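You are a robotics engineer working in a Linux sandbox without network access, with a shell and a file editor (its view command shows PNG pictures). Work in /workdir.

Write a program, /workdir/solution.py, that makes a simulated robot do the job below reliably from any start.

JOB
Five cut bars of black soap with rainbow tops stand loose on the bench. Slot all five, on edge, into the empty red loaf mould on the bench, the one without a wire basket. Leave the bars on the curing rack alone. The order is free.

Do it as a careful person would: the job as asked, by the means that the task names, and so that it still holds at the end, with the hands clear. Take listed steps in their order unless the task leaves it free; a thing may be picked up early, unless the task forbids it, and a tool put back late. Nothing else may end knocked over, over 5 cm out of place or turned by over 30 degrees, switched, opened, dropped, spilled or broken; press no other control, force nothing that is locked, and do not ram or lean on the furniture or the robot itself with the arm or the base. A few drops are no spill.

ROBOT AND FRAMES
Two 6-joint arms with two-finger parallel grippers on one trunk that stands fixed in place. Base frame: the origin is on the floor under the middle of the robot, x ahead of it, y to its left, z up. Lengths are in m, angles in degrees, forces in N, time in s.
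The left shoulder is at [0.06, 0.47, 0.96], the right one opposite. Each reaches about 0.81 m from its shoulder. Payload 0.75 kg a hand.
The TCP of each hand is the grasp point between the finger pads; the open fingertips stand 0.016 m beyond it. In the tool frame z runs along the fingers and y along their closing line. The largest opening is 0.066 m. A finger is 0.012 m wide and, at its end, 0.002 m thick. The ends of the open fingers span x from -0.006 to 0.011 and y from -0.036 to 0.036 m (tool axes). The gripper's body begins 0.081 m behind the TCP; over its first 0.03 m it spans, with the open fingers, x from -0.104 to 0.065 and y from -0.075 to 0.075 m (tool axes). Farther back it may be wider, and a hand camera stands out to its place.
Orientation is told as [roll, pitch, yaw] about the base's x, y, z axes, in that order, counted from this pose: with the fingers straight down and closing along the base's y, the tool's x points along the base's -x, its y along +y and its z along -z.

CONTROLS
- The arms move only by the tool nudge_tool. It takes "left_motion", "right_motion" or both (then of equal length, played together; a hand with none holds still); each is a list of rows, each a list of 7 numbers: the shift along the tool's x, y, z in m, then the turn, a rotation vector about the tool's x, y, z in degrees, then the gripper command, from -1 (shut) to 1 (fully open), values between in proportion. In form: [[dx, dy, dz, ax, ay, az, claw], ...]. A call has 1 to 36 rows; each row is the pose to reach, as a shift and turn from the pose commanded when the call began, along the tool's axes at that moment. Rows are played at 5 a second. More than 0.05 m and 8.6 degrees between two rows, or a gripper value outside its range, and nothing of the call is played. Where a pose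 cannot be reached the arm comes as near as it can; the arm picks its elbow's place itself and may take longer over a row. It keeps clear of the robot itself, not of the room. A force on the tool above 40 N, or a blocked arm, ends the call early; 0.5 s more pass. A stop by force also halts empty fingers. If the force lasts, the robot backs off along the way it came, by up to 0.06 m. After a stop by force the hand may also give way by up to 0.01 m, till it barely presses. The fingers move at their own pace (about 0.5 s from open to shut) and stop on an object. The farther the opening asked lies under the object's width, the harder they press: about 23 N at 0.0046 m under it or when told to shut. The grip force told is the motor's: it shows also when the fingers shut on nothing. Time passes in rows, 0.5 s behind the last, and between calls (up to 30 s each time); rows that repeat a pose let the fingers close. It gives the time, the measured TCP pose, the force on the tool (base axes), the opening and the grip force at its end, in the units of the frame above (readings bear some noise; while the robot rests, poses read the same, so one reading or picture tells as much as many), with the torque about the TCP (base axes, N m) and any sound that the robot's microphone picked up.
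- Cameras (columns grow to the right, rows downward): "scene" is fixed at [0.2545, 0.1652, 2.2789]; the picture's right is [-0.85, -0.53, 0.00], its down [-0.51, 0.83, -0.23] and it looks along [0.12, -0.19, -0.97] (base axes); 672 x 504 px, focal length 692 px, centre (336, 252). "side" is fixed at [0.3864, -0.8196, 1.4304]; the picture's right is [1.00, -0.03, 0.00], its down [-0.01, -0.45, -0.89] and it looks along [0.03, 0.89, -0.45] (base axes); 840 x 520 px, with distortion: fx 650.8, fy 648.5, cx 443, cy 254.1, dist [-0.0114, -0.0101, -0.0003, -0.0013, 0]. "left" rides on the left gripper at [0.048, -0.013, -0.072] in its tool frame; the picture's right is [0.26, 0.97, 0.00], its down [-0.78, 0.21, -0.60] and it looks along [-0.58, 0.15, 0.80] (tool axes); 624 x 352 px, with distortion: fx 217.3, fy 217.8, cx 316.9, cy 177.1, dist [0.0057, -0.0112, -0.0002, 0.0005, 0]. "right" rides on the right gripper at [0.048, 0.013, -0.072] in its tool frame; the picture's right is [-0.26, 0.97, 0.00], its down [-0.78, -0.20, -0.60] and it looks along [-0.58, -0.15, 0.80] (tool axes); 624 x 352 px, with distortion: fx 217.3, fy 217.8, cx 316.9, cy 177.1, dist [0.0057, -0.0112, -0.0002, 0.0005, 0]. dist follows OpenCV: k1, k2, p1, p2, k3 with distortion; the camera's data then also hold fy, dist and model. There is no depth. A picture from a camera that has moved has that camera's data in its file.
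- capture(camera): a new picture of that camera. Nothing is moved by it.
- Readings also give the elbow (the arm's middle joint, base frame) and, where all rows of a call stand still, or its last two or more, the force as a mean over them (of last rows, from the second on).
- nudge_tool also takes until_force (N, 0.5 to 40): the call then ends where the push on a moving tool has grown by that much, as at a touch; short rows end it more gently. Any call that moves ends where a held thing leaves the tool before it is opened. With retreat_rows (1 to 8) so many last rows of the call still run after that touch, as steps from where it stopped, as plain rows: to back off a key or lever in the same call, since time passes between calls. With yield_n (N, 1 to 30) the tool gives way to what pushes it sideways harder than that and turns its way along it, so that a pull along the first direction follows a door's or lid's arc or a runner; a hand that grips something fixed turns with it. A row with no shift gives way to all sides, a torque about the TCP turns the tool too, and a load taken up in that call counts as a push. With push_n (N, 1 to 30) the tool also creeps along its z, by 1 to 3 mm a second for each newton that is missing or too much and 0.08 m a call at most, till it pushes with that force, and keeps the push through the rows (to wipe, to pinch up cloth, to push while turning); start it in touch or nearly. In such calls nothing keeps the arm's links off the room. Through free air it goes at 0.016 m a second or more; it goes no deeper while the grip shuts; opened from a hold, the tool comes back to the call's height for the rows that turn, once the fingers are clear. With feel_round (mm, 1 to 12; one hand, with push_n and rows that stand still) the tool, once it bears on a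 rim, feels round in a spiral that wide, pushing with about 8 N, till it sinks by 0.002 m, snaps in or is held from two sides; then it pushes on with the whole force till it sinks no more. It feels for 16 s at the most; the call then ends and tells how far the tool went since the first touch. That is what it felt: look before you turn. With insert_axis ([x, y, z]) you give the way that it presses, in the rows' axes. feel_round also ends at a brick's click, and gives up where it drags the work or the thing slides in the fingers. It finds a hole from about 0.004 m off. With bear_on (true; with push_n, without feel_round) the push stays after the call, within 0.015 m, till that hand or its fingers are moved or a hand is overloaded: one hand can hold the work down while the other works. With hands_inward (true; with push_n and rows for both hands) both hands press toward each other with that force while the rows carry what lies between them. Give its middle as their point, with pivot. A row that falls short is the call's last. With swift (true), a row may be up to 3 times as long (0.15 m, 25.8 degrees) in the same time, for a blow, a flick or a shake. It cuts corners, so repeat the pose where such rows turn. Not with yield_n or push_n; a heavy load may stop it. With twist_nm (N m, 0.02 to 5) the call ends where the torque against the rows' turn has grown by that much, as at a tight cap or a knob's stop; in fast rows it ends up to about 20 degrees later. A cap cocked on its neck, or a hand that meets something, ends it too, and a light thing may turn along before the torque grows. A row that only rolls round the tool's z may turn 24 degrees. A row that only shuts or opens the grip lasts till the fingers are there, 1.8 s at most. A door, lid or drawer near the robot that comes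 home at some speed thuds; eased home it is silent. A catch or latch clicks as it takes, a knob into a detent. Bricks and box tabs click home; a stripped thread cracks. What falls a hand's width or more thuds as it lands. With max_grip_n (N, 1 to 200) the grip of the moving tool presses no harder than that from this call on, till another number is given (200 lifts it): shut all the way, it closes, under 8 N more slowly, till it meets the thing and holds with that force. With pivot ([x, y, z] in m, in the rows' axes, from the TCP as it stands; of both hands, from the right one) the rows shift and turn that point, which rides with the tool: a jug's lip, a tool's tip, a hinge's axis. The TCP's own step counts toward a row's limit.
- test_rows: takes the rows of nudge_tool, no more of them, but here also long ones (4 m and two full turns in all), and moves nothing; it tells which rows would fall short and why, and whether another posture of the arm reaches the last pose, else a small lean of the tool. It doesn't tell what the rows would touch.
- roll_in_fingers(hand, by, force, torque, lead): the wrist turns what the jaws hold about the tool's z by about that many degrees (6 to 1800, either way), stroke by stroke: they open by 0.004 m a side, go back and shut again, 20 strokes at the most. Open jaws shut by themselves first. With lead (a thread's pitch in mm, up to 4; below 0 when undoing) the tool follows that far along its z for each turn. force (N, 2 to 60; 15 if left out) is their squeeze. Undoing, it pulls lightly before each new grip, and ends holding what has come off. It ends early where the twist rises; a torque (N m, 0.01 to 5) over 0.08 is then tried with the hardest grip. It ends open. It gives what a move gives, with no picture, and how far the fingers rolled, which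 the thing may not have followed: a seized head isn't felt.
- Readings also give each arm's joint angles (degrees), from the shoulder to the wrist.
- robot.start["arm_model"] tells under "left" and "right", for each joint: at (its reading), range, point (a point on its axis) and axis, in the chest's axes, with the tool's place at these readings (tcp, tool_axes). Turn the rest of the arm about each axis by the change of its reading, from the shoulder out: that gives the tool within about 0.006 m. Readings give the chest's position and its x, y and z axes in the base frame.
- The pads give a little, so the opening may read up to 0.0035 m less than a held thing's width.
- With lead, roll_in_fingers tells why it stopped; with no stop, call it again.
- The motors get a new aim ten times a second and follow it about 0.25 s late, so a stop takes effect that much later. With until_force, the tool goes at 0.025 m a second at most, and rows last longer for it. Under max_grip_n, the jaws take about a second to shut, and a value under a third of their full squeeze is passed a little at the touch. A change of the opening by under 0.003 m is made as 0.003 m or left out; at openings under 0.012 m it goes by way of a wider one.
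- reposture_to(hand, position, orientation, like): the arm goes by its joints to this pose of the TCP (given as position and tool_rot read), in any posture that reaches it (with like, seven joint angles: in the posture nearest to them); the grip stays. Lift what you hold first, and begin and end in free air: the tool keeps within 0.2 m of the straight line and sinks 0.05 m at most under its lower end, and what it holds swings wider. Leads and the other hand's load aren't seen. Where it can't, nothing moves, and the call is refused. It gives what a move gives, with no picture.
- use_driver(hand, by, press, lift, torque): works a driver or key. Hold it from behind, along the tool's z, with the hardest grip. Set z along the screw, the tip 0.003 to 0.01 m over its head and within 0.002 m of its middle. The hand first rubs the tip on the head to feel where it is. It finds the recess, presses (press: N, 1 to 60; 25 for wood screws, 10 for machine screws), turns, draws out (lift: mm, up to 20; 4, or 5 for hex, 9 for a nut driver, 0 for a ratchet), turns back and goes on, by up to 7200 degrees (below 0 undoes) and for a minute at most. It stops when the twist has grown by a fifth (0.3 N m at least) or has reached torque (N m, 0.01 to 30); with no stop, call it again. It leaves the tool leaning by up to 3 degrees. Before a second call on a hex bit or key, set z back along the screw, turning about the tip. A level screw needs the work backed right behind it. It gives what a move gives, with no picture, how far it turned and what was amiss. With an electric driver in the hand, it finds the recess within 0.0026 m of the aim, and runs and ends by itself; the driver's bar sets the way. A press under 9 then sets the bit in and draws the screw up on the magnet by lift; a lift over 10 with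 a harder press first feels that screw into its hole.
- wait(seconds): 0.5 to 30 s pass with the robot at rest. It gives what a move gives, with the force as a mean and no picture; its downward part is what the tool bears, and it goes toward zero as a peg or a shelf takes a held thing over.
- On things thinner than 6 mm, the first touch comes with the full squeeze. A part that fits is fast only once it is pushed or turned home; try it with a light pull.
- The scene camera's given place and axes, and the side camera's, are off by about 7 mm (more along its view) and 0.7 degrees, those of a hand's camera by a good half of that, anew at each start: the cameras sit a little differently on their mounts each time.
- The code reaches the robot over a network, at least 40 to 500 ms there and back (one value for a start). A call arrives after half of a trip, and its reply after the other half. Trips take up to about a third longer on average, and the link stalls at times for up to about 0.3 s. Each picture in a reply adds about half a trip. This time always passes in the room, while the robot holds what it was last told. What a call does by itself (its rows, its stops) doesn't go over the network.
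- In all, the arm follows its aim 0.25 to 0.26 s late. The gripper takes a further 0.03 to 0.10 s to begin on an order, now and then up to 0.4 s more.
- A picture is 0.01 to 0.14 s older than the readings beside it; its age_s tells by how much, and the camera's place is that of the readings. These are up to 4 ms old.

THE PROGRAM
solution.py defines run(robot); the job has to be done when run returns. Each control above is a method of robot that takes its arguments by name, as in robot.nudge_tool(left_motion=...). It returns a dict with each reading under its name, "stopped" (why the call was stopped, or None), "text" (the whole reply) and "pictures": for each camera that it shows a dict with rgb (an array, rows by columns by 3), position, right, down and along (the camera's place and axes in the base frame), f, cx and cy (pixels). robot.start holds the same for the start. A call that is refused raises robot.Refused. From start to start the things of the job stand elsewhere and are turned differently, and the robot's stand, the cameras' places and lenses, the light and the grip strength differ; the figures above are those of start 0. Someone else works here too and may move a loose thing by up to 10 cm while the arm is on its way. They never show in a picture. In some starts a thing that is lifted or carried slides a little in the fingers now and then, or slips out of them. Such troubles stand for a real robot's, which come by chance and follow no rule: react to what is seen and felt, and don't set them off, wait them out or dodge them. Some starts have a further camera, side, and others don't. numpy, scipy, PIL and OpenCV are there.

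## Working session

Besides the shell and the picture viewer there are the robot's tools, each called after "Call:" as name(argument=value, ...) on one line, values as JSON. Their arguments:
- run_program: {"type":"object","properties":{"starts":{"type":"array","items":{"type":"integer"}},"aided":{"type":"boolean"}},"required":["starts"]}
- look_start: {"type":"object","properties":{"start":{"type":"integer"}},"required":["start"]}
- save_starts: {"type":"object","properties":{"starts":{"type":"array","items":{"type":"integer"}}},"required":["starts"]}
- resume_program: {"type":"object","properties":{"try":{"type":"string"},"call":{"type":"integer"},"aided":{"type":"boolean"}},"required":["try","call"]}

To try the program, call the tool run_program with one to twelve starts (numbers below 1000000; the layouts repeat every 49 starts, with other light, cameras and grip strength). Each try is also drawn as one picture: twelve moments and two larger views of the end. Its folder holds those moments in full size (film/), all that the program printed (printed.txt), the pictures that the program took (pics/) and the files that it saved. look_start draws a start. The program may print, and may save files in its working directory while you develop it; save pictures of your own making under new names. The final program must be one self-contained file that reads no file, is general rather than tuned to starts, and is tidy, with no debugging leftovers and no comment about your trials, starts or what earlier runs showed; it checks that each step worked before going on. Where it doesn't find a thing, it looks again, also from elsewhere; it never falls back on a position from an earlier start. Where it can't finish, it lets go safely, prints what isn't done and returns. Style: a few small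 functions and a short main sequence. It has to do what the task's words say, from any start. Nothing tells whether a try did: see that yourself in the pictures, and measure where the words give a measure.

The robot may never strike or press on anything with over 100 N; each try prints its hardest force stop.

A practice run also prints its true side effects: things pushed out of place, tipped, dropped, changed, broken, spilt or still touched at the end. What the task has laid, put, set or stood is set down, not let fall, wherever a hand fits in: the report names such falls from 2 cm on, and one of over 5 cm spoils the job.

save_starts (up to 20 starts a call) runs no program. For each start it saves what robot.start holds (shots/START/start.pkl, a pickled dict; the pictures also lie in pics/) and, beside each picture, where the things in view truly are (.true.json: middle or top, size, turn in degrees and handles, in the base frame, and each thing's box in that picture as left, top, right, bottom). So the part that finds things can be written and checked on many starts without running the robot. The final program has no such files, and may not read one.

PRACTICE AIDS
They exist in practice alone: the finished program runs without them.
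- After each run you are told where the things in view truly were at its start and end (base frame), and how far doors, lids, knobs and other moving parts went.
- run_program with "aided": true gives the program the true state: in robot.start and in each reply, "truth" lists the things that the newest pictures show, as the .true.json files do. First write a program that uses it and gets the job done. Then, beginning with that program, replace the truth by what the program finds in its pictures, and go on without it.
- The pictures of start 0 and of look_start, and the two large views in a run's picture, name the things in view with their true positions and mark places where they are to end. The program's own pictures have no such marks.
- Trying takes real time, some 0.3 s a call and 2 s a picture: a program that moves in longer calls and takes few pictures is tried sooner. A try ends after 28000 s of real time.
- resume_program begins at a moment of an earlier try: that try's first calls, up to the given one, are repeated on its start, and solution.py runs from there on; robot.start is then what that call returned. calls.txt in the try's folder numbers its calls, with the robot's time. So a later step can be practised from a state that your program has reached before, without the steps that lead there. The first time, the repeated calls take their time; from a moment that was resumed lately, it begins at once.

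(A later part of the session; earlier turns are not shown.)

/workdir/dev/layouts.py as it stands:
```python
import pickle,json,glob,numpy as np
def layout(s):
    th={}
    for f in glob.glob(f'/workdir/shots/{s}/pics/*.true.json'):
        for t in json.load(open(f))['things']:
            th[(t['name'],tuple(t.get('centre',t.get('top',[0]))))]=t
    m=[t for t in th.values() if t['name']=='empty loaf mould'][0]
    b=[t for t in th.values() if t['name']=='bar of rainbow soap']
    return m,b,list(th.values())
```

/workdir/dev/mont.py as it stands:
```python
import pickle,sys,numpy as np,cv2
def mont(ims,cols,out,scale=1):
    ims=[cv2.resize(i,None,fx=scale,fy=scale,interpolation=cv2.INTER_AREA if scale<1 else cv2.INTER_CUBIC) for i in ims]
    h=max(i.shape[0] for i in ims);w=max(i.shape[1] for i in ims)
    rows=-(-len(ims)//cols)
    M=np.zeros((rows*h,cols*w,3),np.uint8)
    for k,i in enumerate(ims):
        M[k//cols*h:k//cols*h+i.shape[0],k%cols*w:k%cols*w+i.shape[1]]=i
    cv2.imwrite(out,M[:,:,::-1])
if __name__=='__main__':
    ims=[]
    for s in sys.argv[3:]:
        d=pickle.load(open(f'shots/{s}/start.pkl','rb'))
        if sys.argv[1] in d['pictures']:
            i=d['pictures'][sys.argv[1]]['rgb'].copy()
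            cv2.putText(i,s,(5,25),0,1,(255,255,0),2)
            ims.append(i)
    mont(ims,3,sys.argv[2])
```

View /tmp/z.png

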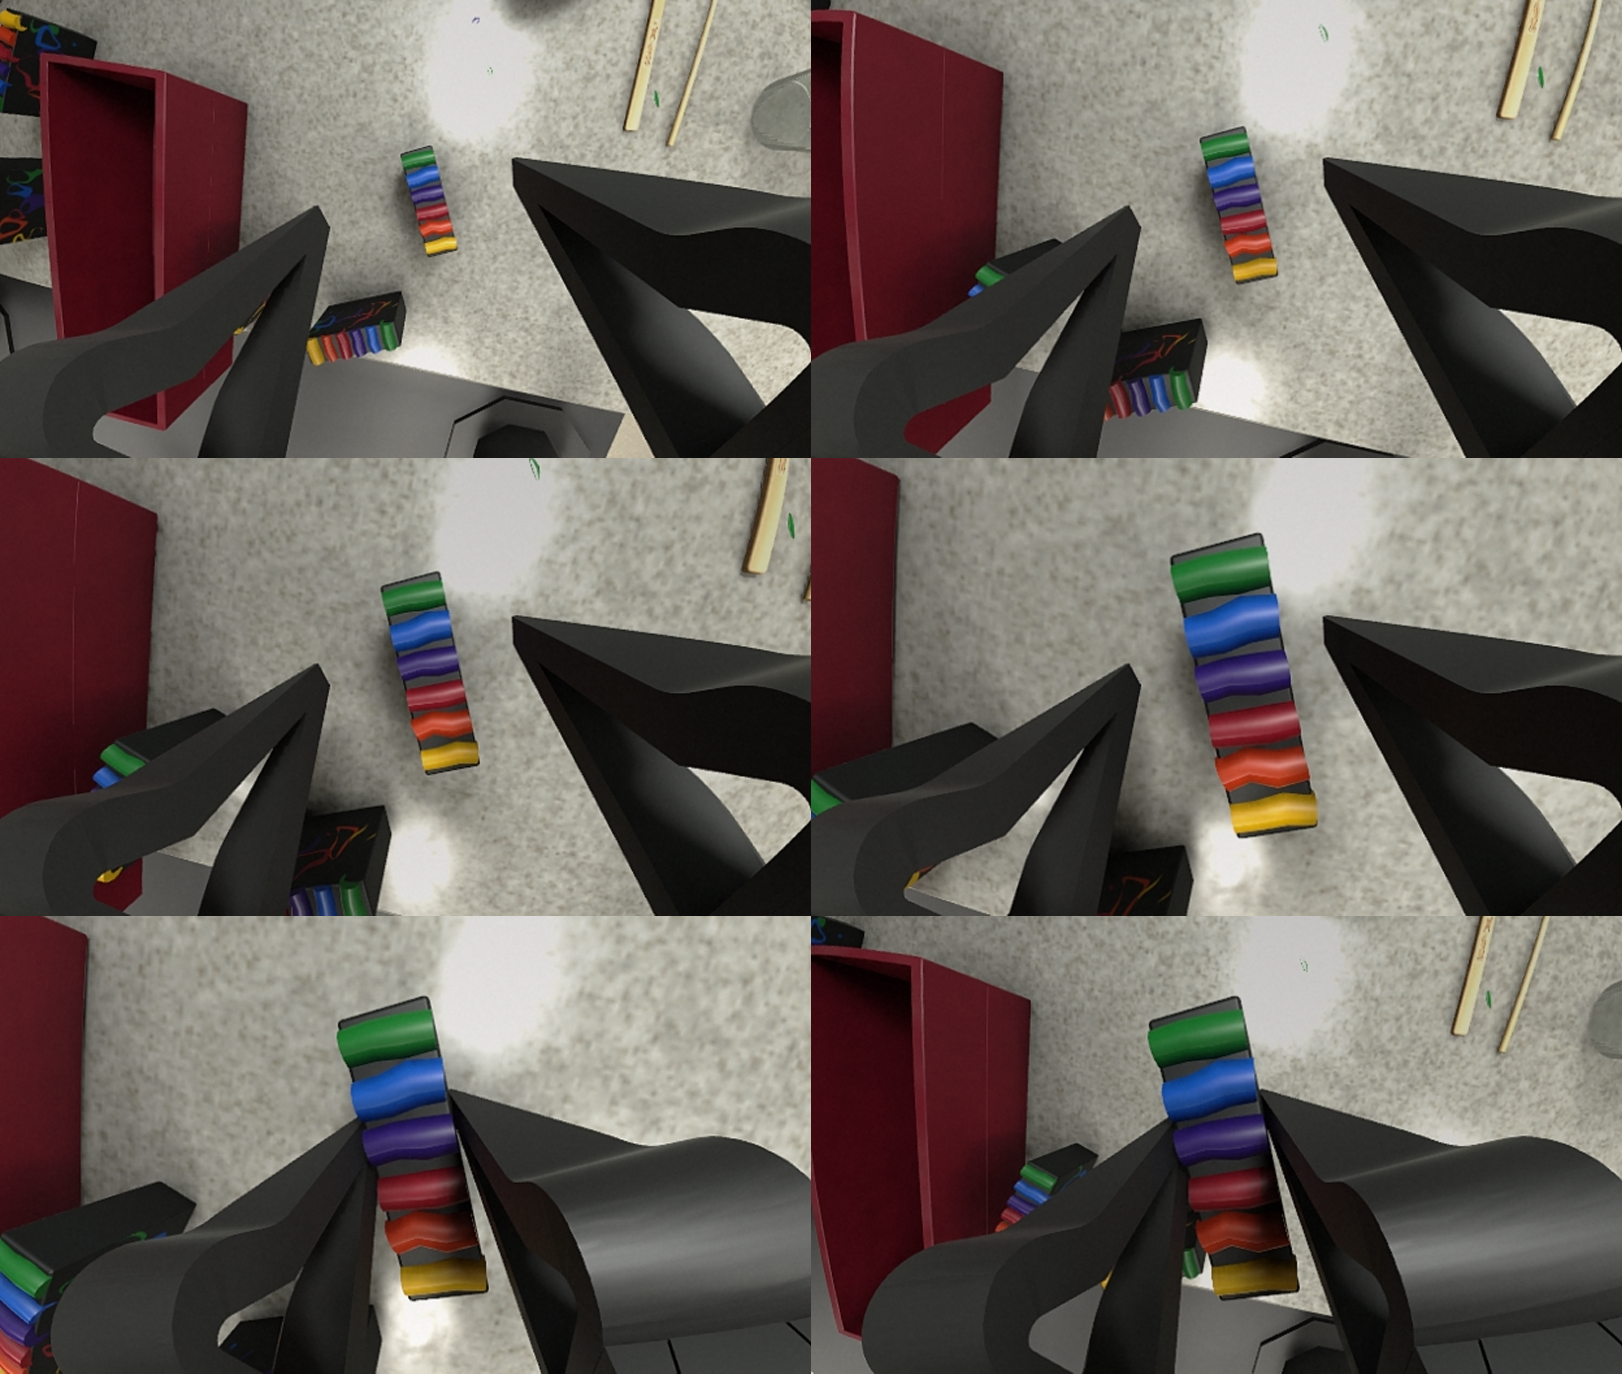

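```bash
mkdir -p /workdir/dev/src; cd /workdir/dev; cat > src/a_base.py <<'E'
"""Slot five bars of soap, crosswise and on edge, into the empty loaf mould."""
from collections import namedtuple
from itertools import product

import cv2
import numpy as np
from scipy.ndimage import map_coordinates
from scipy.optimize import least_squares
from scipy.spatial.transform import Rotation

BENCH = 0.900
BAR = np.array([0.088, 0.026, 0.065])            # the black body; frames lie in the middle of the foot
RIDGE_X = (np.arange(6) - 2.5) * 0.0142
RIDGE_Z = 0.068
RIDGE_HUES = (44, 7, -7, 249, 223, 132)
MOULD = np.array([0.308, 0.104, 0.095])
HOLLOW = np.array([0.296, 0.089, 0.095])
FLOOR = 0.006
MOULD_HUE = 348
X, Y, Z = np.eye(3)


# ---------------------------------------------------------------- geometry

def unit(v):
    return v / np.linalg.norm(v)


def turn(vector):
    """Rotation matrix of a rotation vector in degrees."""
    return Rotation.from_rotvec(vector, degrees=True).as_matrix()


def turn_vector(R):
    return Rotation.from_matrix(R).as_rotvec(degrees=True)


class Pose(namedtuple('Pose', 'p R')):
    """A frame: its origin and, as columns, its axes."""

    def __matmul__(self, other):
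        return Pose(self.p + self.R @ other.p, self.R @ other.R)

    def __call__(self, points):
        return self.p + np.asarray(points) @ self.R.T

    def __add__(self, shift):
        return Pose(self.p + shift, self.R)

    def inverse(self):
        return Pose(-self.R.T @ self.p, self.R.T)


def pose(p=(0, 0, 0), rotation=(0, 0, 0)):
    return Pose(np.array(p, float), turn(np.array(rotation, float)))


def box_corners(size):
    return np.array(list(product((-.5, .5), (-.5, .5), (0, 1)))) * size
E
cat > src/b_vision.py <<'E'


# ---------------------------------------------------------------- seeing

class View:
    """A white-balanced picture with its camera."""

    def __init__(self, picture):
        self.data = picture
        self.camera = Pose(np.array(picture['position']),
                           Rotation.from_matrix(np.array([picture[k] for k in ('right', 'down', 'along')]).T).as_matrix())
        rgb = picture['rgb'].astype(np.float32) / 255
        top, low = rgb.max(2), rgb.min(2)
        grey = rgb[(low > 0.65 * top) & (top > 0.15) & (top < 0.97)]
        if len(grey) > 500:
            rgb = rgb / np.median(grey / grey.mean(1, keepdims=True), axis=0)
        self.rgb = rgb
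        self.hue, self.saturation, self.value = cv2.split(cv2.cvtColor(rgb, cv2.COLOR_RGB2HSV))

    def colour(self, hue, spread, darkest):
        """How much each pixel shows this hue, from 0 to 1."""
        off = (self.hue - hue + 180) % 360 - 180
        return (np.exp(-(off / spread) ** 4) * np.clip((self.saturation - 0.2) / 0.15, 0, 1)
                * np.clip(2 * self.value / darkest - 1, 0, 1))

    def ridge_colours(self):
        return [self.colour(hue, spread, 0.12) for hue, spread in zip(RIDGE_HUES, (17, 12, 12, 18, 16, 35))]

    def mould_colour(self):
        return self.colour(MOULD_HUE, 22, 0.05)

    def project(self, points):
        d = self.data
        seen = self.camera.inverse()(points)
        x, y = np.moveaxis(np.clip(seen[..., :2] / np.maximum(seen[..., 2:], 1e-3), -2, 2), -1, 0)
        k1, k2, p1, p2, k3 = d.get('dist', np.zeros(5))
        r = x * x + y * y
        gain = 1 + r * (k1 + r * (k2 + r * k3))
        return np.stack([d['f'] * (x * gain + 2 * p1 * x * y + p2 * (r + 2 * x * x)) + d['cx'],
                         d.get('fy', d['f']) * (y * gain + 2 * p2 * x * y + p1 * (r + 2 * y * y)) + d['cy']], -1) - 0.5

    def shows(self, pixels, margin=2):
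        return np.all((pixels > margin) & (pixels < np.array(self.value.shape[::-1]) - 1 - margin), axis=-1)


def sample(image, pixels):
    return map_coordinates(image, [pixels[..., 1], pixels[..., 0]], order=1)


def flat_grid(centre, half, height, step):
    """Points of a level plane round a centre; rows run along x."""
    xs, ys = (c + np.arange(-h, h + step / 2, step) for c, h in zip(centre, half))
    return np.stack(np.meshgrid(xs, ys, [height], indexing='ij'), -1)[:, :, 0]


def shifted(image, by):
    return cv2.warpAffine(image, np.float32([[1, 0, -by[1]], [0, 1, -by[0]]]), image.shape[::-1])


def find_rainbows(view, centre, half, step=0.002):
    """Standing bars round a centre, best first, by their six ridges in the order of the rainbow."""
    grid = flat_grid(centre, half, BENCH + RIDGE_Z, step)
    pixels = view.project(grid)
    maps = [cv2.GaussianBlur(sample(c, pixels), (0, 0), 0.0035 / step) for c in view.ridge_colours()]
    maps = [np.sqrt(m) for m in maps]
    yaws = np.arange(0, 360, 4)
    scores = np.array([sum(shifted(m, turn(Z * yaw)[:, 0] * x / step) for m, x in zip(maps, RIDGE_X)) / 6 for yaw in yaws])
    best, bars = scores.max(0), []
    while best.max() > 0.3:
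        i, j = np.unravel_index(best.argmax(), best.shape)
        bar = pose(grid[i, j] - Z * RIDGE_Z, Z * yaws[scores[:, i, j].argmax()])
        bars.append((bar, best[i, j]))
        best[np.all(abs(bar.inverse()(grid)[..., :2]) < (0.06, 0.02), axis=-1)] = 0
    return bars
E
cat > t_scene.py <<'E'
import sys,pickle,time
exec(open('/workdir/dev/src/a_base.py').read()+open('/workdir/dev/src/b_vision.py').read())
from layouts import layout
for s in range(int(sys.argv[1]),int(sys.argv[2])):
    d=pickle.load(open(f'/workdir/shots/{s}/start.pkl','rb')); m,b,_=layout(s)
    t=time.time(); v=View(d['pictures']['scene'])
    F=find_rainbows(v,(0.42,0),(0.33,0.6)); t=time.time()-t
    o=[]
    for bar,sc in F[:8]:
        k=min(b,key=lambda t:np.linalg.norm(bar.p[:2]-t['centre'][:2])); e=bar.p[:2]-k['centre'][:2]
        dy=(np.degrees(np.arctan2(bar.R[1,0],bar.R[0,0]))-k['yaw']+180)%360-180
        o.append('%.2f(%d,%d,%d)'%(sc,*(e*1e3),dy) if np.linalg.norm(e)<0.045 else '[%.2f]'%sc)
    print(s,'%.1f'%t,' '.join(o))
E
python3 t_scene.py 0 60
```

```text
0 0.8 0.97(0,-4,1) 0.97(2,-5,2) 0.96(9,-11,1) 0.95(9,-10,6) 0.94(12,-9,-1) 0.58(3,9,-26) 0.45(19,-28,18) 0.43(18,-14,33)
1 0.6 0.97(0,-2,3) 0.96(3,-3,4) 0.96(1,-1,-3) 0.95(1,-3,1) 0.94(-1,-1,-9) [0.52] [0.47] [0.46]
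2 0.7 0.96(2,-27,-6) 0.96(0,-32,3) 0.96(-4,-28,0) 0.95(0,-28,3) 0.95(-1,-32,1) [0.76] [0.75] [0.75]
3 0.6 0.97(-4,-8,2) 0.97(0,-8,-1) 0.97(-3,-5,0) 0.96(-2,-7,5) 0.96(0,-6,-6) [0.78] [0.77] [0.77]
4 0.6 0.97(8,-22,3) 0.97(8,-23,-1) 0.97(13,-24,2) 0.96(10,-25,-6) 0.96(13,-23,-3) [0.77] [0.77] [0.75]
5 0.6 0.96(0,-10,2) 0.96(-2,-12,-2) 0.96(-2,-11,3) 0.96(-2,-12,-2) 0.95(1,-10,-5) 0.63(23,-20,179) 0.53(21,-4,178) 0.43(15,-21,31)
6 0.6 0.96(2,21,-1) 0.96(4,21,-1) 0.96(2,19,7) 0.96(2,21,1) 0.94(2,19,4) 0.62(20,31,13) [0.58] 0.56(24,21,179)
7 0.6 0.97(3,10,-4) 0.96(3,7,6) 0.96(2,8,5) 0.96(-5,7,1) 0.88(1,7,2) 0.48(16,5,44) 0.43(-14,17,42) 0.42(-18,3,34)
8 0.7 0.96(11,13,1) 0.96(11,13,0) 0.96(10,11,-1) 0.96(6,9,-1) 0.96(5,12,0) [0.55] [0.54] 0.49(-30,-4,57)
9 0.6 0.96(6,13,-5) 0.95(6,11,-7) 0.76(8,4,-1) 0.50(-1,22,31) 0.48(10,12,10) 0.43(16,29,-43) 0.43(22,0,39) 0.40(-11,18,-40)
10 0.6 0.97(-4,-5,-1) 0.97(-8,0,2) 0.97(-3,0,0) 0.96(-3,-3,2) 0.96(-6,-3,-3) 0.69(7,12,13) 0.49(14,6,-2) 0.49(9,9,25)
11 0.7 0.97(4,-3,5) 0.96(9,-7,-1) 0.96(3,-3,2) 0.95(9,-7,3) 0.95(5,-4,-2) [0.76] [0.76] [0.76]
12 0.7 0.96(-4,8,-3) 0.95(-7,10,1) 0.95(-6,8,0) 0.86(-2,10,11) 0.79(-4,8,-8) [0.78] [0.76] [0.76]
13 0.6 0.97(2,5,-1) 0.97(5,2,0) 0.96(1,2,-2) 0.96(1,10,-4) 0.94(0,13,-2) 0.55(15,-5,16) 0.51(-3,-6,-11) 0.49(-16,-11,64)
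14 0.6 0.96(-4,16,-5) 0.96(1,13,-3) 0.96(-6,15,0) 0.96(0,14,-7) 0.95(1,13,-1) 0.50(21,17,23) 0.46(-18,11,27) 0.42(-10,36,-41)
15 0.6 0.97(6,-9,2) 0.96(8,-10,5) 0.96(8,-10,3) 0.95(1,-7,0) 0.95(3,-7,2) 0.44(30,-12,-40) 0.42(24,-19,30) 0.42(26,-20,41)
16 0.6 0.96(-5,-11,-6) 0.96(-7,-11,5) 0.95(-3,-12,-1) [0.62] 0.61(0,-9,-7) [0.56] [0.56] [0.53]
17 0.6 0.96(-6,4,0) 0.96(-11,5,4) 0.96(-7,6,-4) 0.96(-6,6,2) 0.96(-9,10,0) 0.65(15,-5,-2) 0.44(0,-7,33) 0.44(-24,14,28)
18 0.6 0.97(-7,8,3) 0.97(-7,7,-3) 0.96(-9,3,4) 0.96(-7,2,7) 0.78(-9,1,10) 0.45(-3,21,-22) 0.44(-9,-11,27) 0.42(-25,17,-39)
19 0.7 0.96(-8,-1,-2) 0.96(-8,-2,-1) 0.96(-8,1,-3) 0.95(-12,0,5) 0.94(-4,2,-8) [0.77] [0.77] [0.76]
20 0.7 0.97(-4,14,0) 0.96(-2,14,0) 0.96(-5,16,-8) 0.96(-6,12,5) 0.95(-4,10,5) [0.78] [0.78] [0.77]
21 0.7 0.96(7,-3,-4) 0.96(5,-6,5) 0.96(6,0,4) 0.95(6,-8,0) 0.94(3,-1,2) 0.64(30,-10,-180) 0.54(5,-26,29) 0.45(27,-7,24)
22 0.6 0.97(0,-4,-3) 0.97(-2,-5,-2) 0.96(0,-1,-1) 0.95(0,-1,6) 0.95(2,0,-7) 0.49(18,16,-179) 0.48(-16,12,46) 0.44(7,12,-38)
23 0.6 0.97(-3,0,4) 0.97(-6,-8,-6) 0.97(-6,-6,-5) 0.97(-1,-2,4) 0.95(-6,2,3) 0.50(-20,-24,-38) 0.45(3,-15,15) 0.42(14,-10,44)
24 0.6 0.96(10,5,-7) 0.96(11,6,5) 0.96(13,5,-3) 0.96(16,7,2) 0.96(12,3,-3) 0.47(20,-12,-31) 0.45(22,21,-35) 0.44(-3,3,-26)
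25 0.7 0.96(24,12,-2) 0.96(20,14,-4) 0.95(20,19,1) 0.95(24,12,-5) 0.94(22,12,0) 0.55(6,26,-40) 0.50(18,39,29) 0.48(8,26,38)
26 0.7 0.96(-8,11,2) 0.96(-8,10,-1) 0.96(-6,10,4) 0.96(-8,10,0) 0.96(-5,8,0) [0.80] [0.79] [0.78]
27 0.7 0.97(5,1,-5) 0.97(4,2,-5) 0.96(7,1,5) 0.96(7,1,-3) 0.79(4,1,9) [0.77] [0.76] [0.74]
28 0.7 0.96(0,-3,-1) 0.96(-9,-1,1) 0.96(-2,-2,2) 0.89(-11,-3,-12) 0.59(8,-1,-12) 0.50(17,1,18) 0.48(-19,0,11) 0.43(-14,-7,19)
29 0.7 0.96(-5,0,2) 0.96(-9,2,-2) 0.96(-2,1,0) 0.96(-2,2,2) 0.86(-8,-2,10) [0.77] [0.77] [0.77]
30 0.7 0.97(6,6,1) 0.97(8,4,-5) 0.97(0,1,-6) 0.96(0,3,-7) 0.94(0,0,-3) 0.71(26,2,-3) 0.64(18,11,14) 0.60(-5,19,-22)
31 0.7 0.96(11,3,2) 0.96(11,5,-4) 0.96(11,6,3) 0.96(11,4,1) 0.95(11,5,-3) [0.79] [0.77] [0.77]
32 0.8 0.97(-6,24,-1) 0.96(-4,31,2) 0.96(-5,23,1) 0.96(-4,28,-3) 0.95(-8,20,-3) [0.79] [0.78] [0.77]
33 0.7 0.96(-1,7,-5) 0.96(-3,12,-6) 0.96(-2,10,1) 0.96(-4,6,1) 0.63(-7,11,-12) 0.43(14,7,35) 0.43(13,24,-39) 0.43(12,-1,38)
34 0.7 0.96(5,-2,-1) 0.96(4,-13,-3) 0.96(4,-4,5) 0.96(5,-2,-4) 0.95(6,-6,3) 0.45(-5,4,-27) 0.45(2,-26,35) 0.42(19,13,36)
35 0.7 0.97(-1,7,2) 0.96(-2,5,3) 0.96(-2,7,-2) 0.96(-4,3,3) 0.96(-5,6,3) 0.64(7,-14,-1) 0.55(-23,-8,54) 0.43(-18,-6,-34)
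36 0.8 0.94(-3,2,3) 0.94(2,-2,0) 0.93(2,0,-5) 0.92(1,4,-2) 0.81(-3,-3,-10) [0.78] [0.77] [0.76]
37 0.7 0.96(-6,12,3) 0.96(-4,10,-1) 0.95(-4,13,1) 0.93(-4,12,0) [0.79] [0.76] [0.76] [0.76]
38 0.7 0.97(5,-6,0) 0.97(9,-8,2) 0.96(9,-7,-1) 0.96(9,-5,1) 0.95(8,-11,2) 0.72(27,-16,-180) 0.64(21,9,-30) 0.45(10,8,23)
39 0.6 0.96(-26,-9,1) 0.96(-27,-6,-3) 0.95(-28,-5,-2) 0.95(-23,-7,5) 0.75(-28,-6,-14) 0.63(1,8,-179) 0.47(-8,2,-46) 0.46(-9,3,-31)
40 0.8 0.96(4,-14,-7) 0.96(-2,-11,-2) 0.94(3,-15,-7) 0.93(-6,-13,-3) 0.78(-1,-17,-2) [0.76] [0.76] [0.76]
41 0.7 0.97(4,3,2) 0.97(1,3,2) 0.97(0,2,0) 0.96(0,5,-2) 0.96(0,5,-2) 0.57(24,7,-2) 0.54(16,-8,-18) 0.51(-15,0,2)
42 0.7 0.97(-3,1,-4) 0.96(-7,2,-1) 0.96(-2,0,1) 0.96(-5,-2,0) 0.96(-7,3,7) 0.58(-1,17,-24) 0.55(16,-6,175) 0.43(-22,1,29)
43 0.6 0.97(0,-11,1) 0.96(0,-2,-2) 0.96(3,-5,0) 0.96(-1,-2,2) 0.95(4,-10,3) 0.59(10,-24,178) [0.49] 0.49(19,-7,4)
44 0.6 0.97(3,-11,3) 0.96(2,-5,-1) 0.96(6,-8,-2) 0.95(3,-8,-1) 0.94(4,-9,2) 0.58(-11,1,10) 0.50(6,-25,-1) 0.44(-19,-7,54)
45 0.7 0.96(18,-13,0) 0.95(20,-8,-1) 0.94(16,-10,9) 0.92(22,-10,3) [0.70] [0.68] 0.65(19,-15,10) [0.60]
46 0.7 0.97(6,0,1) 0.97(10,2,5) 0.96(10,-1,-2) 0.96(6,-1,1) 0.95(9,-1,-2) [0.77] [0.76] [0.73]
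47 0.7 0.97(-1,5,-1) 0.96(0,6,5) 0.96(-4,6,0) 0.96(-1,3,5) 0.94(-1,3,3) 0.54(-14,26,-39) 0.52(-19,15,-16) [0.47]
48 0.6 0.97(14,-10,-4) 0.96(10,-10,4) 0.96(14,-8,-3) 0.96(17,-13,0) 0.95(13,-9,-2) 0.58(32,-20,-180) 0.57(16,11,-23) 0.49(33,6,-178)
49 0.6 0.97(13,22,1) 0.97(10,24,-1) 0.96(11,21,6) 0.95(12,18,-2) 0.94(12,19,1) 0.69(24,-6,1) 0.55(14,4,-1) 0.47(26,2,-26)
50 0.6 0.96(7,-1,-3) 0.96(5,-1,-4) 0.96(7,-2,-1) 0.96(5,-1,5) 0.63(2,2,-17) [0.49] [0.47] [0.46]
51 0.7 0.96(-10,-6,3) 0.95(-14,-8,-3) 0.93(-15,-9,13) [0.79] [0.78] [0.77] [0.77] [0.76]
52 0.7 0.97(-6,1,2) 0.97(-3,4,0) 0.96(0,0,-1) 0.96(-2,0,5) 0.96(-4,3,-6) [0.78] [0.78] [0.78]
53 0.7 0.97(-11,-18,3) 0.96(-7,-19,-1) 0.96(-10,-18,-2) 0.96(-11,-23,-6) 0.95(-6,-21,-3) [0.81] [0.78] [0.77]
54 0.6 0.97(10,-4,-2) 0.96(7,-4,-2) 0.96(7,-4,-1) 0.94(5,-1,0) 0.72(5,-4,-18) 0.54(25,-16,179) 0.46(23,-11,27) 0.43(-9,0,-33)
55 0.6 0.97(16,3,3) 0.97(20,1,1) 0.96(16,3,7) 0.96(18,1,7) 0.63(20,-4,13) 0.56(36,15,17) 0.50(32,17,43) 0.50(24,15,-19)
56 0.6 0.96(2,1,1) 0.94(3,0,-6) 0.91(5,3,-10) 0.88(2,6,5) [0.76] [0.75] [0.75] 0.66(9,4,-4)
57 0.6 0.96(3,-7,-4) 0.96(0,-2,4) 0.96(1,-2,1) 0.95(4,-4,-1) 0.92(6,-6,11) 0.46(21,-6,-44) 0.44(-15,-2,-29) 0.41(-14,2,-36)
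58 0.6 0.96(14,2,3) 0.96(12,3,-5) 0.96(18,6,2) 0.96(16,3,1) 0.94(17,4,-12) 0.69(40,0,179) 0.68(37,14,28) 0.53(14,26,-29)
59 0.6 0.97(9,9,2) 0.97(10,9,0) 0.97(13,8,-1) 0.96(13,10,-3) 0.96(12,10,2) 0.51(31,20,-39) 0.44(-6,14,31) [0.44]
```

```bash
cd /workdir; python3 - <<'E'
import sys,pickle; sys.path.insert(0,'dev')
from mont import mont
mont([pickle.load(open(f'shots/{s}/start.pkl','rb'))['pictures']['scene']['rgb'] for s in (2,45,26,16)],2,'/tmp/z.png',1.1)
E
```

```text
(no output)
```

View /tmp/z.png

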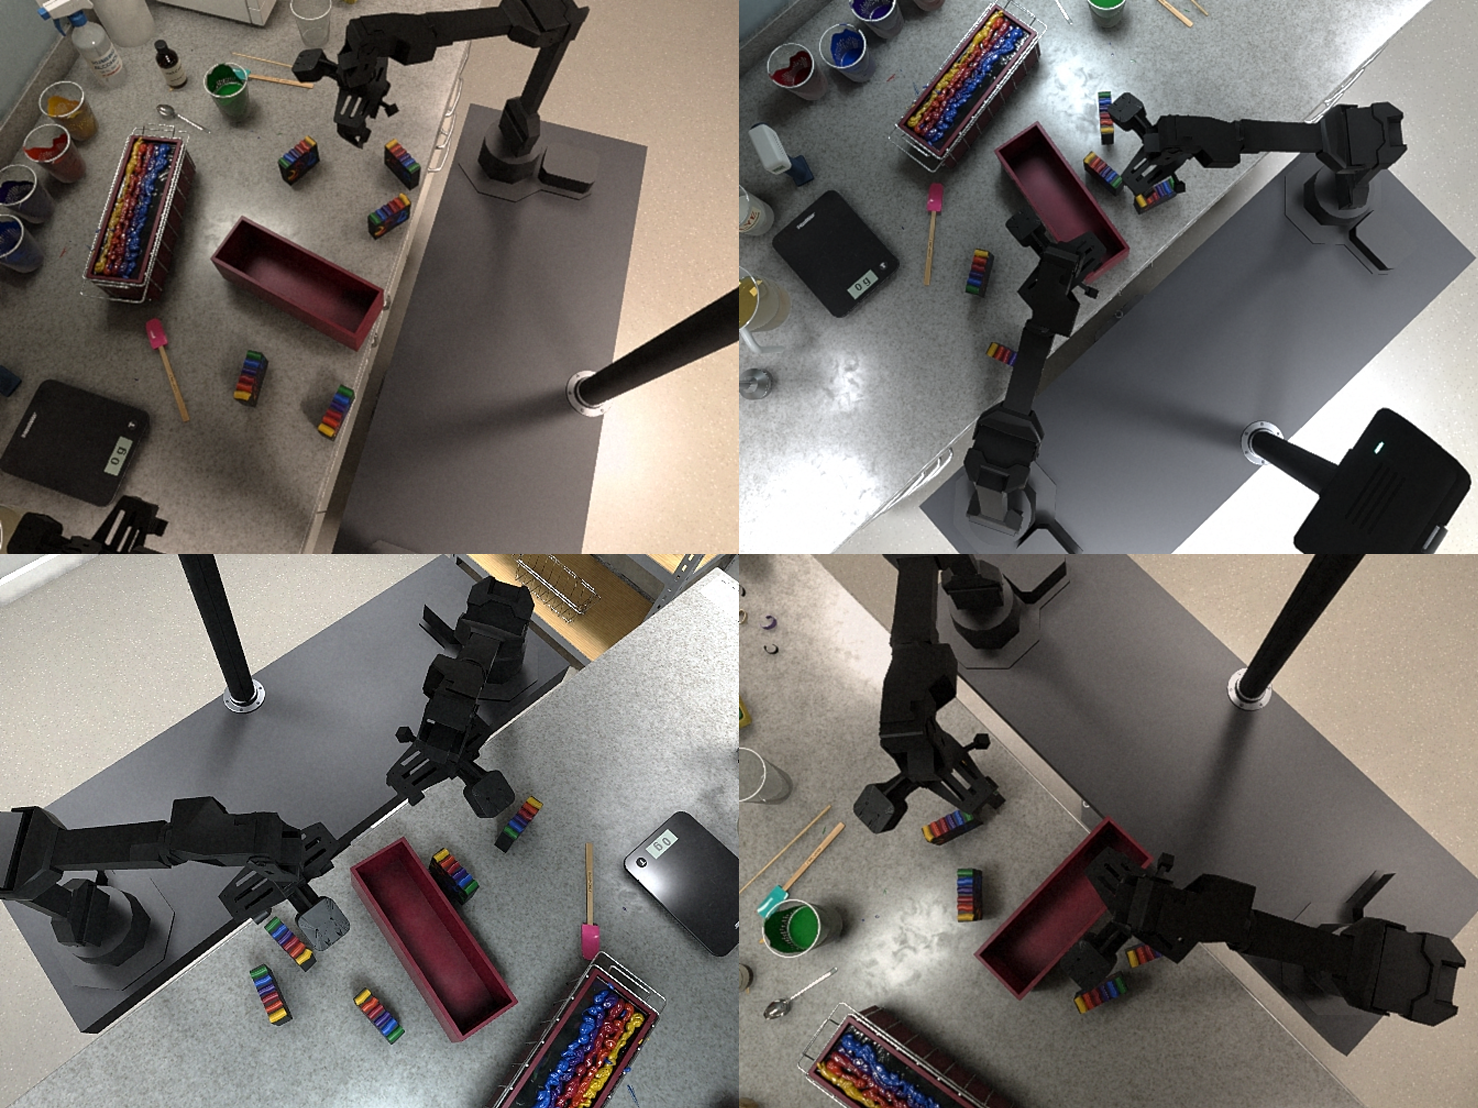

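```bash
cd /workdir/dev; python3 - <<'E'
s=open('src/b_vision.py').read()
s=s[:s.index('def find_rainbows')]
s=s.replace('''    def mould_colour(self):
        return self.colour(MOULD_HUE, 22, 0.05)
''','')
s=s.replace('''    def ridge_colours(self):
        return [self.colour(hue, spread, 0.12) for hue, spread in zip(RIDGE_HUES, (17, 12, 12, 18, 16, 35))]

''','')
s=s.replace('''cv2.COLOR_RGB2HSV))
''','''cv2.COLOR_RGB2HSV))
        self.ridges = [self.colour(hue, spread, 0.12) for hue, spread in zip(RIDGE_HUES, (17, 12, 12, 18, 16, 35))]
        self.red = self.colour(MOULD_HUE, 22, 0.05)
''')
s+='''def find_rainbows(view, centre, half, step=0.002):
    """Bars round a centre, best first, by their six ridges in the order of the rainbow."""
    grid = flat_grid(centre, half, BENCH + RIDGE_Z, step)
    pixels = view.project(grid)
    maps = [np.sqrt(cv2.GaussianBlur(sample(c, pixels), (0, 0), 0.0035 / step)) for c in view.ridges]
    yaws, scores = np.arange(0, 360, 4), []
    for yaw in yaws:
        along, across, _ = turn(Z * yaw).T / step
        match = sum(shifted(m, along * x) for m, x in zip(maps, RIDGE_X)) / 6
        scores.append(match - 0.7 * np.maximum(shifted(match, across * 0.024), shifted(match, across * -0.024)))
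    scores = np.array(scores)
    best, bars = scores.max(0), []
    while best.max() > 0.5:
        i, j = np.unravel_index(best.argmax(), best.shape)
        bars.append((pose(grid[i, j] - Z * RIDGE_Z, Z * yaws[scores[:, i, j].argmax()]), best[i, j]))
        best[np.all(abs(bars[-1][0].inverse()(grid)[..., :2]) < (0.06, 0.024), axis=-1)] = 0
    return bars


def find_red_box(view, centre, half, yaws, step=0.004):
    """The place and turn at which the mould's outline covers the most red, and how well it does."""
    grid = flat_grid(centre, np.add(half, 0.18), BENCH + MOULD[2], step)
    plain = np.clip(view.rgb.min(2) / 0.15 - 1, 0, 1) * (1 - view.red)
    evidence = sample(view.red - plain, view.project(grid))
    patch = flat_grid((0, 0), (0.18, 0.18), 0, step)
    found = []
    for yaw in yaws:
        out = (abs(patch @ turn(Z * yaw))[..., :2] - MOULD[:2] / 2).max(-1)
        kernel = np.clip(-out / step, -1, 1) * np.where(out < -0.02, 0.3, out < 0.02)
        scores = cv2.matchTemplate(evidence, np.float32(kernel / abs(kernel).sum()), cv2.TM_CCORR)
        place = np.unravel_index(scores.argmax(), scores.shape)
        found.append((scores.max(), yaw, grid[tuple(np.add(place, len(patch) // 2))]))
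    score, yaw, top = max(found, key=lambda f: f[0])
    return pose(top - Z * MOULD[2], Z * yaw), score


def box_edges(size, eye):
    """The edges that outline a box seen from a point: start, end, outward direction."""
    edges = []
    corners = box_corners(size)
    middle = corners.mean(0)
    for a, b in product(corners, corners):
        if np.count_nonzero(a - b) == 1 and (b - a).sum() > 0:
            out = np.sign((a + b) / 2 - middle)
            if sorted((out * (eye - a))[out != 0] > 0) == [False, True]:
                edges.append((a, b, out))
    return edges


def edge_marks(view, frame, edges, feature, inside, reach, spacing):
    """Where a feature drops most steeply across each edge, within a reach in pixels.

    Marks are rows of model point (3), pixel (2) and the direction in the picture that counts (2)."""
    marks = [np.zeros((0, 7))]
    steps = np.arange(-reach - 1, reach + 1.1, 0.25)
    for a, b, out in edges:
        points = np.linspace(a, b, int(np.linalg.norm(b - a) / spacing) + 3)[1:-1]
        pixels = view.project(frame(points))
        normal = (view.project(frame(points + (b - a) * 0.01)) - pixels) @ [[0, 1], [-1, 0]]
        normal *= np.sign((normal * (view.project(frame(points + out * 0.001)) - pixels)).sum(1, keepdims=True))
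        normal /= np.linalg.norm(normal, axis=1, keepdims=True) + 1e-9
        line = pixels[:, None] + normal[:, None] * steps[:, None]
        drop = (sample(feature, line - normal[:, None]) - sample(feature, line + normal[:, None]))
        drop *= sample(inside, line - 2 * normal[:, None]) * view.shows(line, 3)
        peak = drop.argmax(1)
        good = (drop.max(1) > 0.035) & (abs(steps[peak]) <= reach) & view.shows(pixels)
        marks.append(np.column_stack([points, pixels + normal * steps[peak, None], normal])[good])
    return np.vstack(marks)


def ridge_marks(view, bar, which=(0, 3, 4, 5)):
    """Marks at the middles of a bar's ridges."""
    marks = [np.zeros((0, 7))]
    for k in which:
        grid = flat_grid((RIDGE_X[k], 0), (0.012, 0.02), RIDGE_Z, 0.0005)
        weight = sample(view.ridges[k], view.project(bar(grid))) ** 2
        if weight.mean() > 0.1:
            middle = view.project(bar(np.tensordot(weight, grid) / weight.sum()))
            marks += [[RIDGE_X[k], 0, RIDGE_Z, *middle, *direction] for direction in np.eye(2)]
    return np.vstack(marks)


def fit(view, guess, marks_at, reaches, shift, tilt):
    """Move a frame onto its marks. It may be off by about shift (m) and, seen from the camera, tilt (degrees)."""
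    def moved(x):
        R = turn(x[3:] * tilt)
        return Pose(view.camera.p + R @ (guess.p - view.camera.p) + x[:3] * shift, R @ guess.R)

    def misses(x):
        return ((view.project(moved(x)(marks[:, :3])) - marks[:, 3:5]) * marks[:, 5:]).sum(1)

    x = np.zeros(6)
    for reach in reaches:
        marks = marks_at(moved(x), reach)
        for scale in np.array([1, 0.5, 0.3, 0.3]) * reach:
            miss = misses(x)
            J = np.array([misses(x + d) - miss for d in np.eye(6) * 1e-3]).T / 1e-3
            weight = (3 / reach) / (1 + (miss / scale) ** 2) ** 2
            x -= np.linalg.solve(J.T * weight @ J + np.eye(6), J.T * weight @ miss + x)
    return moved(x), marks[abs(misses(x)) < 1.5], misses(x)


def fit_mould(view, guess, reaches, shift, tilt):
    feature = cv2.GaussianBlur(view.rgb[..., 0] - view.rgb[..., 1], (0, 0), 0.7)
    coarse = cv2.GaussianBlur(view.red, (0, 0), 1.5)

    def marks_at(mould, reach):
        edges = box_edges(MOULD, mould.inverse()(view.camera.p))
        return edge_marks(view, mould, edges, coarse if reach > 3 else feature, view.red, reach, 0.005)

    return fit(view, guess, marks_at, reaches, shift, tilt)


def fit_bar(view, guess, reaches, shift, tilt):
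    dark = -cv2.GaussianBlur(view.rgb.min(2), (0, 0), 0.7)
    inside = np.clip(2 + dark / 0.25, 0, 1)

    def marks_at(bar, reach):
        edges = [e for e in box_edges(BAR, bar.inverse()(view.camera.p)) if e[2][2] <= 0]
        return np.vstack([ridge_marks(view, bar), edge_marks(view, bar, edges, dark, inside, reach, 0.004)])

    return fit(view, guess, marks_at, reaches, shift, tilt)
'''
open('src/b_vision.py','w').write(s)
E
cat > draw.py <<'E'
def overlay(view, items, scale=2):
    im=cv2.resize((np.clip(view.rgb,0,1)**0.7*255).astype(np.uint8),None,fx=scale,fy=scale,interpolation=cv2.INTER_CUBIC)
    def P(q): return tuple(int(round(a)) for a in ((q+0.5)*scale-0.5)*16)
    for frame,size,marks in items:
        C=box_corners(size)
        for a,b in product(C,C):
            if np.count_nonzero(a-b)==1 and (b-a).sum()>0:
                U=view.project(frame(np.linspace(a,b,12)))
                for u,v in zip(U,U[1:]): cv2.line(im,P(u),P(v),(0,255,255),1,cv2.LINE_AA,4)
        if marks is not None:
            for m in marks: cv2.circle(im,P(m[3:5]),32,(255,255,0),-1,cv2.LINE_AA,4)
    return im
E
cat > t_scene.py <<'E'
import sys,pickle,time
exec(open('/workdir/dev/src/a_base.py').read()+open('/workdir/dev/src/b_vision.py').read())
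from layouts import layout
def yaw(P): return np.degrees(np.arctan2(P.R[1,0],P.R[0,0]))
for s in range(int(sys.argv[1]),int(sys.argv[2])):
    d=pickle.load(open(f'/workdir/shots/{s}/start.pkl','rb')); m,b,_=layout(s)
    t=time.time(); v=View(d['pictures']['scene'])
    F=find_rainbows(v,(0.42,0),(0.33,0.6))
    M,sc=find_red_box(v,(0.42,0),(0.25,0.4),np.arange(-90,90,4))
    M2,mk,e=fit_mould(v,M,(10,6,3,2),np.array([0.03,0.03,0.01]),np.array([.1,.1,8]))
    t=time.time()-t
    o=['M %.2f %d (%d,%d,%d,%.1f)'%(sc,len(mk),*((M2.p-m['centre']+[0,0,0.047])*1e3),(yaw(M2)-m['yaw']+90)%180-90)]
    for bar,sc in F[:8]:
        bar=fit(v,bar,lambda b,r:ridge_marks(v,b,range(6)),(2,2),np.array([0.01,0.01,1e-4]),np.array([.01,.01,8]))[0] if 0 else bar
        k=min(b,key=lambda t:np.linalg.norm(bar.p[:2]-t['centre'][:2])); e=bar.p[:2]-k['centre'][:2]
        dy=(yaw(bar)-k['yaw']+180)%360-180
        o.append('%.2f(%d,%d,%d)'%(sc,*(e*1e3),dy) if np.linalg.norm(e)<0.045 else '[%.2f]'%sc)
    print(s,'%.1f'%t,' '.join(o))
E
python3 t_scene.py 0 60
```

```text
0 0.8 M 0.75 69 (6,-10,3,0.8) 0.93(9,-11,1) 0.93(2,-6,1) 0.91(4,-5,2) 0.88(12,-11,-1) 0.70(7,-10,10)
1 0.8 M 0.76 42 (0,0,2,-0.0) 0.92(0,-3,1) 0.91(1,-2,3) 0.91(1,-3,1) 0.89(0,-1,-5) 0.89(3,-5,0)
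2 0.8 M 0.66 60 (-1,-29,-8,0.2) 0.88(-3,-30,1) 0.86(-4,-28,-1) 0.86(-1,-27,2) 0.86(-2,-30,-1) 0.81(-4,-28,4) [0.59] [0.59] [0.54]
3 0.8 M 0.76 49 (-2,-9,0,-0.4) 0.91(-2,-9,1) 0.91(-2,-8,-2) 0.91(0,-6,-2) 0.88(0,-7,0) 0.78(2,-8,-1) [0.64] [0.57] [0.51]
4 0.8 M 0.75 65 (1,-16,-26,0.8) 0.92(12,-25,-2) 0.90(11,-23,-3) 0.90(10,-23,-1) 0.87(10,-24,-1) 0.70(15,-24,10) [0.61] [0.55]
5 0.7 M 0.78 82 (0,-12,1,-0.2) 0.93(-2,-12,2) 0.92(2,-10,2) 0.91(0,-12,2) 0.91(0,-11,3) 0.88(1,-10,-5) 0.60(23,-20,179)
6 0.8 M 0.76 41 (-3,19,-8,1.0) 0.93(2,19,8) 0.91(2,21,2) 0.89(4,21,-1) 0.80(0,17,-1) 0.78(6,25,1)
7 0.7 M 0.56 50 (-2,1,-5,0.9) 0.93(3,10,0) 0.92(2,8,1) 0.92(1,9,2) 0.90(-3,5,-3) 0.84(0,7,2)
8 0.7 M 0.69 45 (7,9,-3,-0.5) 0.92(7,12,0) 0.92(8,11,-1) 0.90(8,11,-1) 0.89(9,13,1) 0.83(13,13,0)
9 0.8 M 0.74 53 (6,9,1,0.6) 0.91(6,11,-1) 0.91(6,13,-3) 0.66(8,8,-9)
10 0.7 M 0.75 54 (-14,-8,-3,3.6) 0.90(-6,1,2) 0.87(-3,0,0) 0.86(-6,-5,-5) 0.79(-1,-3,2) 0.68(-2,-1,-7)
11 0.7 M 0.61 35 (5,-7,6,0.4) 0.92(7,-7,3) 0.92(3,-3,2) 0.92(4,-3,1) 0.91(9,-5,-1) 0.84(5,-4,6) [0.59] [0.57] [0.52]
12 0.8 M 0.58 27 (-6,3,-8,0.2) 0.91(-5,10,1) 0.90(-6,10,0) 0.83(-2,12,1) 0.82(-2,10,7) 0.75(-4,8,-8) [0.62] [0.62] [0.58]
13 0.7 M 0.69 48 (5,4,15,-0.5) 0.92(1,2,2) 0.92(4,3,-1) 0.86(0,9,-2) 0.84(7,2,0) 0.80(3,6,-8)
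14 0.7 M 0.75 77 (-4,11,-8,-0.3) 0.93(1,13,1) 0.92(-4,16,3) 0.91(1,14,0) 0.91(-4,15,0) 0.80(1,13,-5)
15 0.7 M 0.55 38 (6,-8,5,1.0) 0.92(8,-9,2) 0.92(1,-7,0) 0.91(10,-10,0) 0.90(3,-5,2) 0.89(8,-10,1)
16 0.7 M 0.69 42 (-5,-14,-6,0.0) 0.91(-5,-14,-1) 0.85(-3,-9,-6) 0.82(-9,-9,1) 0.58(-2,-9,-11) [0.52] [0.50]
17 0.7 M 0.77 68 (-17,0,-19,-1.5) 0.93(-8,6,0) 0.93(-9,5,0) 0.92(-7,8,0) 0.91(-7,4,4) 0.85(-4,6,6)
18 0.8 M 0.73 35 (-8,5,12,0.2) 0.92(-7,3,0) 0.92(-7,6,3) 0.90(-7,7,1) 0.88(-7,4,-1) 0.72(-9,3,6)
19 0.7 M 0.72 52 (-5,-30,-3,2.6) 0.92(-8,0,-1) 0.91(-8,-3,-2) 0.91(-4,2,-8) 0.91(-8,0,5) 0.91(-8,0,1) [0.66] [0.64] [0.62]
20 0.7 M 0.66 82 (-4,15,2,0.8) 0.92(-4,12,5) 0.90(-2,16,0) 0.89(-4,14,0) 0.89(-4,12,9) 0.83(-3,16,8) [0.65] [0.63] [0.57]
21 0.7 M 0.70 55 (-2,-14,-23,-1.8) 0.89(3,-1,2) 0.89(9,-3,0) 0.85(8,-8,-4) 0.82(6,1,4) 0.80(5,-6,-3)
22 0.7 M 0.75 53 (-4,-7,-9,0.5) 0.93(0,-4,1) 0.92(0,-1,-1) 0.92(0,-3,-2) 0.91(2,0,-7) 0.91(0,0,-2)
23 0.7 M 0.74 40 (-5,0,-12,0.6) 0.93(-6,-8,2) 0.92(-6,-6,-1) 0.91(-3,-2,4) 0.89(-1,-2,0) 0.86(-6,0,-1)
24 0.7 M 0.60 28 (0,-7,0,0.9) 0.92(11,4,1) 0.91(13,5,1) 0.90(12,3,-3) 0.89(14,7,-2) 0.89(12,5,4)
25 0.7 M 0.59 44 (21,10,0,0.1) 0.93(22,14,-2) 0.90(20,14,-4) 0.87(24,14,-1) 0.83(18,12,4) 0.79(22,19,-7)
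26 0.7 M 0.82 65 (-8,10,2,0.1) 0.92(-10,10,0) 0.92(-8,7,2) 0.92(-5,8,0) 0.90(-6,8,0) 0.78(-8,6,-9) [0.64] [0.62] [0.62]
27 0.8 M 0.76 52 (4,10,-2,-0.0) 0.93(4,2,-1) 0.92(7,1,-3) 0.91(5,3,-1) 0.91(7,1,1) 0.76(4,1,9) [0.58] [0.56]
28 0.7 M 0.68 81 (-10,-2,1,1.2) 0.92(-9,-1,1) 0.92(-3,-3,-1) 0.82(0,-2,-2) 0.73(-7,-1,16)
29 0.7 M 0.83 71 (-7,3,-5,0.3) 0.93(-5,0,2) 0.92(-4,2,-2) 0.92(-4,1,0) 0.91(-5,2,2) 0.81(-8,0,14) [0.64] [0.59] [0.52]
30 0.7 M 0.76 73 (3,3,4,-1.1) 0.89(2,1,-3) 0.87(8,4,-1) 0.80(4,1,-6) 0.79(10,6,1) 0.78(-1,3,1)
31 0.8 M 0.85 72 (10,4,-2,-0.3) 0.92(11,5,0) 0.91(11,3,2) 0.91(11,4,1) 0.90(11,3,-3) 0.89(11,4,0) [0.60] [0.58] 0.57(17,-21,-180)
32 0.7 M 0.67 80 (-4,26,1,-0.6) 0.92(-6,24,-1) 0.91(-5,23,-3) 0.91(-6,22,-3) 0.90(-4,29,-2) 0.90(-4,28,-3) [0.65] [0.64] [0.57]
33 0.8 M 0.65 36 (-4,3,-5,-0.3) 0.93(-1,7,-1) 0.92(-2,6,1) 0.92(-3,10,-2) 0.80(0,12,1) 0.59(-7,11,-12)
34 0.7 M 0.78 82 (1,-3,-16,0.3) 0.92(5,-2,-1) 0.92(2,-2,1) 0.91(4,-8,-1) 0.91(5,0,0) 0.89(2,-11,-3)
35 0.7 M 0.77 82 (-8,4,-11,-0.1) 0.93(-7,6,-1) 0.92(-4,5,2) 0.92(-4,5,-1) 0.81(-1,7,-2) 0.73(-2,-2,3)
36 0.8 M 0.63 64 (0,2,7,-0.1) 0.90(-1,4,3) 0.90(4,1,0) 0.88(2,0,-2) 0.87(0,2,-2) 0.76(-3,-1,-14) [0.62] [0.56] [0.50]
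37 0.7 M 0.71 77 (-4,6,-2,0.1) 0.92(-4,10,-1) 0.91(-4,8,-1) 0.84(-4,13,1) 0.83(-4,14,0) [0.62] [0.61] [0.59] [0.55]
38 0.7 M 0.84 42 (9,-9,2,0.4) 0.90(7,-7,3) 0.90(9,-7,5) 0.90(9,-8,0) 0.89(10,-9,-1) 0.71(9,-6,14) 0.50(31,-18,176)
39 0.8 M 0.74 65 (-38,-24,-27,1.6) 0.91(-23,-4,1) 0.90(-21,-5,0) 0.88(-28,-3,2) 0.87(-24,-9,1) 0.71(-28,-6,-14) 0.58(1,6,-175)
40 0.7 M 0.49 54 (3,-25,-20,-1.8) 0.93(-2,-11,-2) 0.92(4,-14,1) 0.86(0,-15,-3) 0.82(-4,-15,5) 0.71(-3,-13,-2) [0.62] [0.59] [0.57]
41 0.7 M 0.65 58 (-6,5,-10,-0.3) 0.93(0,5,1) 0.92(1,3,2) 0.91(0,2,0) 0.72(4,3,14) 0.70(2,5,14)
42 0.8 M 0.70 82 (-6,0,0,0.7) 0.92(-5,0,-1) 0.92(-3,1,4) 0.88(-5,1,3) 0.88(-2,0,1) 0.83(-5,3,0) 0.53(16,-8,179)
43 0.7 M 0.69 81 (0,-6,17,0.8) 0.92(3,-9,1) 0.91(3,-7,0) 0.90(6,-10,3) 0.89(0,-2,1) 0.86(0,-2,2)
44 0.7 M 0.68 63 (5,-13,-13,-0.3) 0.92(3,-9,3) 0.90(4,-7,-2) 0.89(1,-8,-1) 0.89(4,-9,-1) 0.84(0,-6,-2)
45 0.7 M 0.70 80 (21,-12,-10,-1.0) 0.92(18,-13,0) 0.90(20,-12,3) 0.89(20,-10,-1) 0.87(18,-10,9) 0.62(19,-15,6) [0.54]
46 0.7 M 0.74 40 (9,1,4,0.4) 0.93(8,2,1) 0.92(8,2,1) 0.91(10,0,1) 0.91(9,-1,-2) 0.88(12,0,-2) [0.59] [0.59] [0.53]
47 0.7 M 0.63 54 (-3,3,0,-0.6) 0.93(-1,3,5) 0.92(-2,6,1) 0.91(-1,3,-1) 0.85(-5,5,-1) 0.81(-4,6,8)
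48 0.7 M 0.69 56 (12,-14,-8,-0.7) 0.92(12,-10,0) 0.92(17,-11,0) 0.90(16,-10,0) 0.90(15,-9,1) 0.83(12,-6,5)
49 0.7 M 0.65 74 (9,22,-3,-0.0) 0.92(11,20,1) 0.92(11,21,-2) 0.89(12,20,3) 0.81(12,19,9) 0.75(14,18,2)
50 0.7 M 0.83 76 (4,3,1,-1.6) 0.93(5,-2,-1) 0.92(3,-1,-3) 0.90(7,-1,-3) 0.90(7,-1,0) 0.59(2,0,-5)
51 0.8 M 0.73 81 (-12,-7,-13,0.9) 0.92(-12,-4,-1) 0.87(-17,-7,10) 0.85(-18,-8,-3) [0.64] [0.62] [0.60] [0.60] [0.59]
52 0.7 M 0.77 65 (-5,5,-1,1.3) 0.92(-2,0,1) 0.91(-2,0,2) 0.90(-4,5,-2) 0.89(-3,4,0) 0.84(0,0,-5) [0.64] [0.63] [0.56]
53 0.7 M 0.74 76 (-18,-11,-26,0.8) 0.92(-9,-23,2) 0.91(-8,-23,1) 0.91(-9,-19,3) 0.86(-9,-18,3) 0.75(-4,-16,2) [0.63] [0.61] [0.59]
54 0.7 M 0.79 42 (8,-1,0,-0.3) 0.93(8,-4,-2) 0.92(9,-4,-2) 0.88(9,-6,-1) 0.82(7,-1,3) 0.66(5,-4,-10)
55 0.6 M 0.66 37 (19,5,7,0.9) 0.91(20,1,2) 0.90(18,3,3) 0.90(16,3,-1) 0.77(24,1,-3) 0.58(22,3,-11)
56 0.7 M 0.60 31 (2,-9,-5,0.3) 0.92(4,1,1) 0.91(5,0,-2) 0.84(7,3,-10) 0.74(4,2,1) 0.63(9,4,-4) [0.57] [0.57] [0.51]
57 0.7 M 0.80 41 (1,-3,4,0.4) 0.92(3,-7,0) 0.90(4,-2,-1) 0.90(0,0,1) 0.89(1,-2,0) 0.84(6,-6,11)
58 0.7 M 0.78 73 (13,1,-10,1.0) 0.90(12,1,-1) 0.88(16,2,-1) 0.87(18,7,5) 0.85(16,8,6) 0.75(23,4,-12) 0.66(40,0,179)
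59 0.7 M 0.86 60 (5,15,-20,1.5) 0.93(9,9,2) 0.90(8,9,0) 0.89(12,10,2) 0.86(11,6,-1) 0.80(15,12,-3)
```

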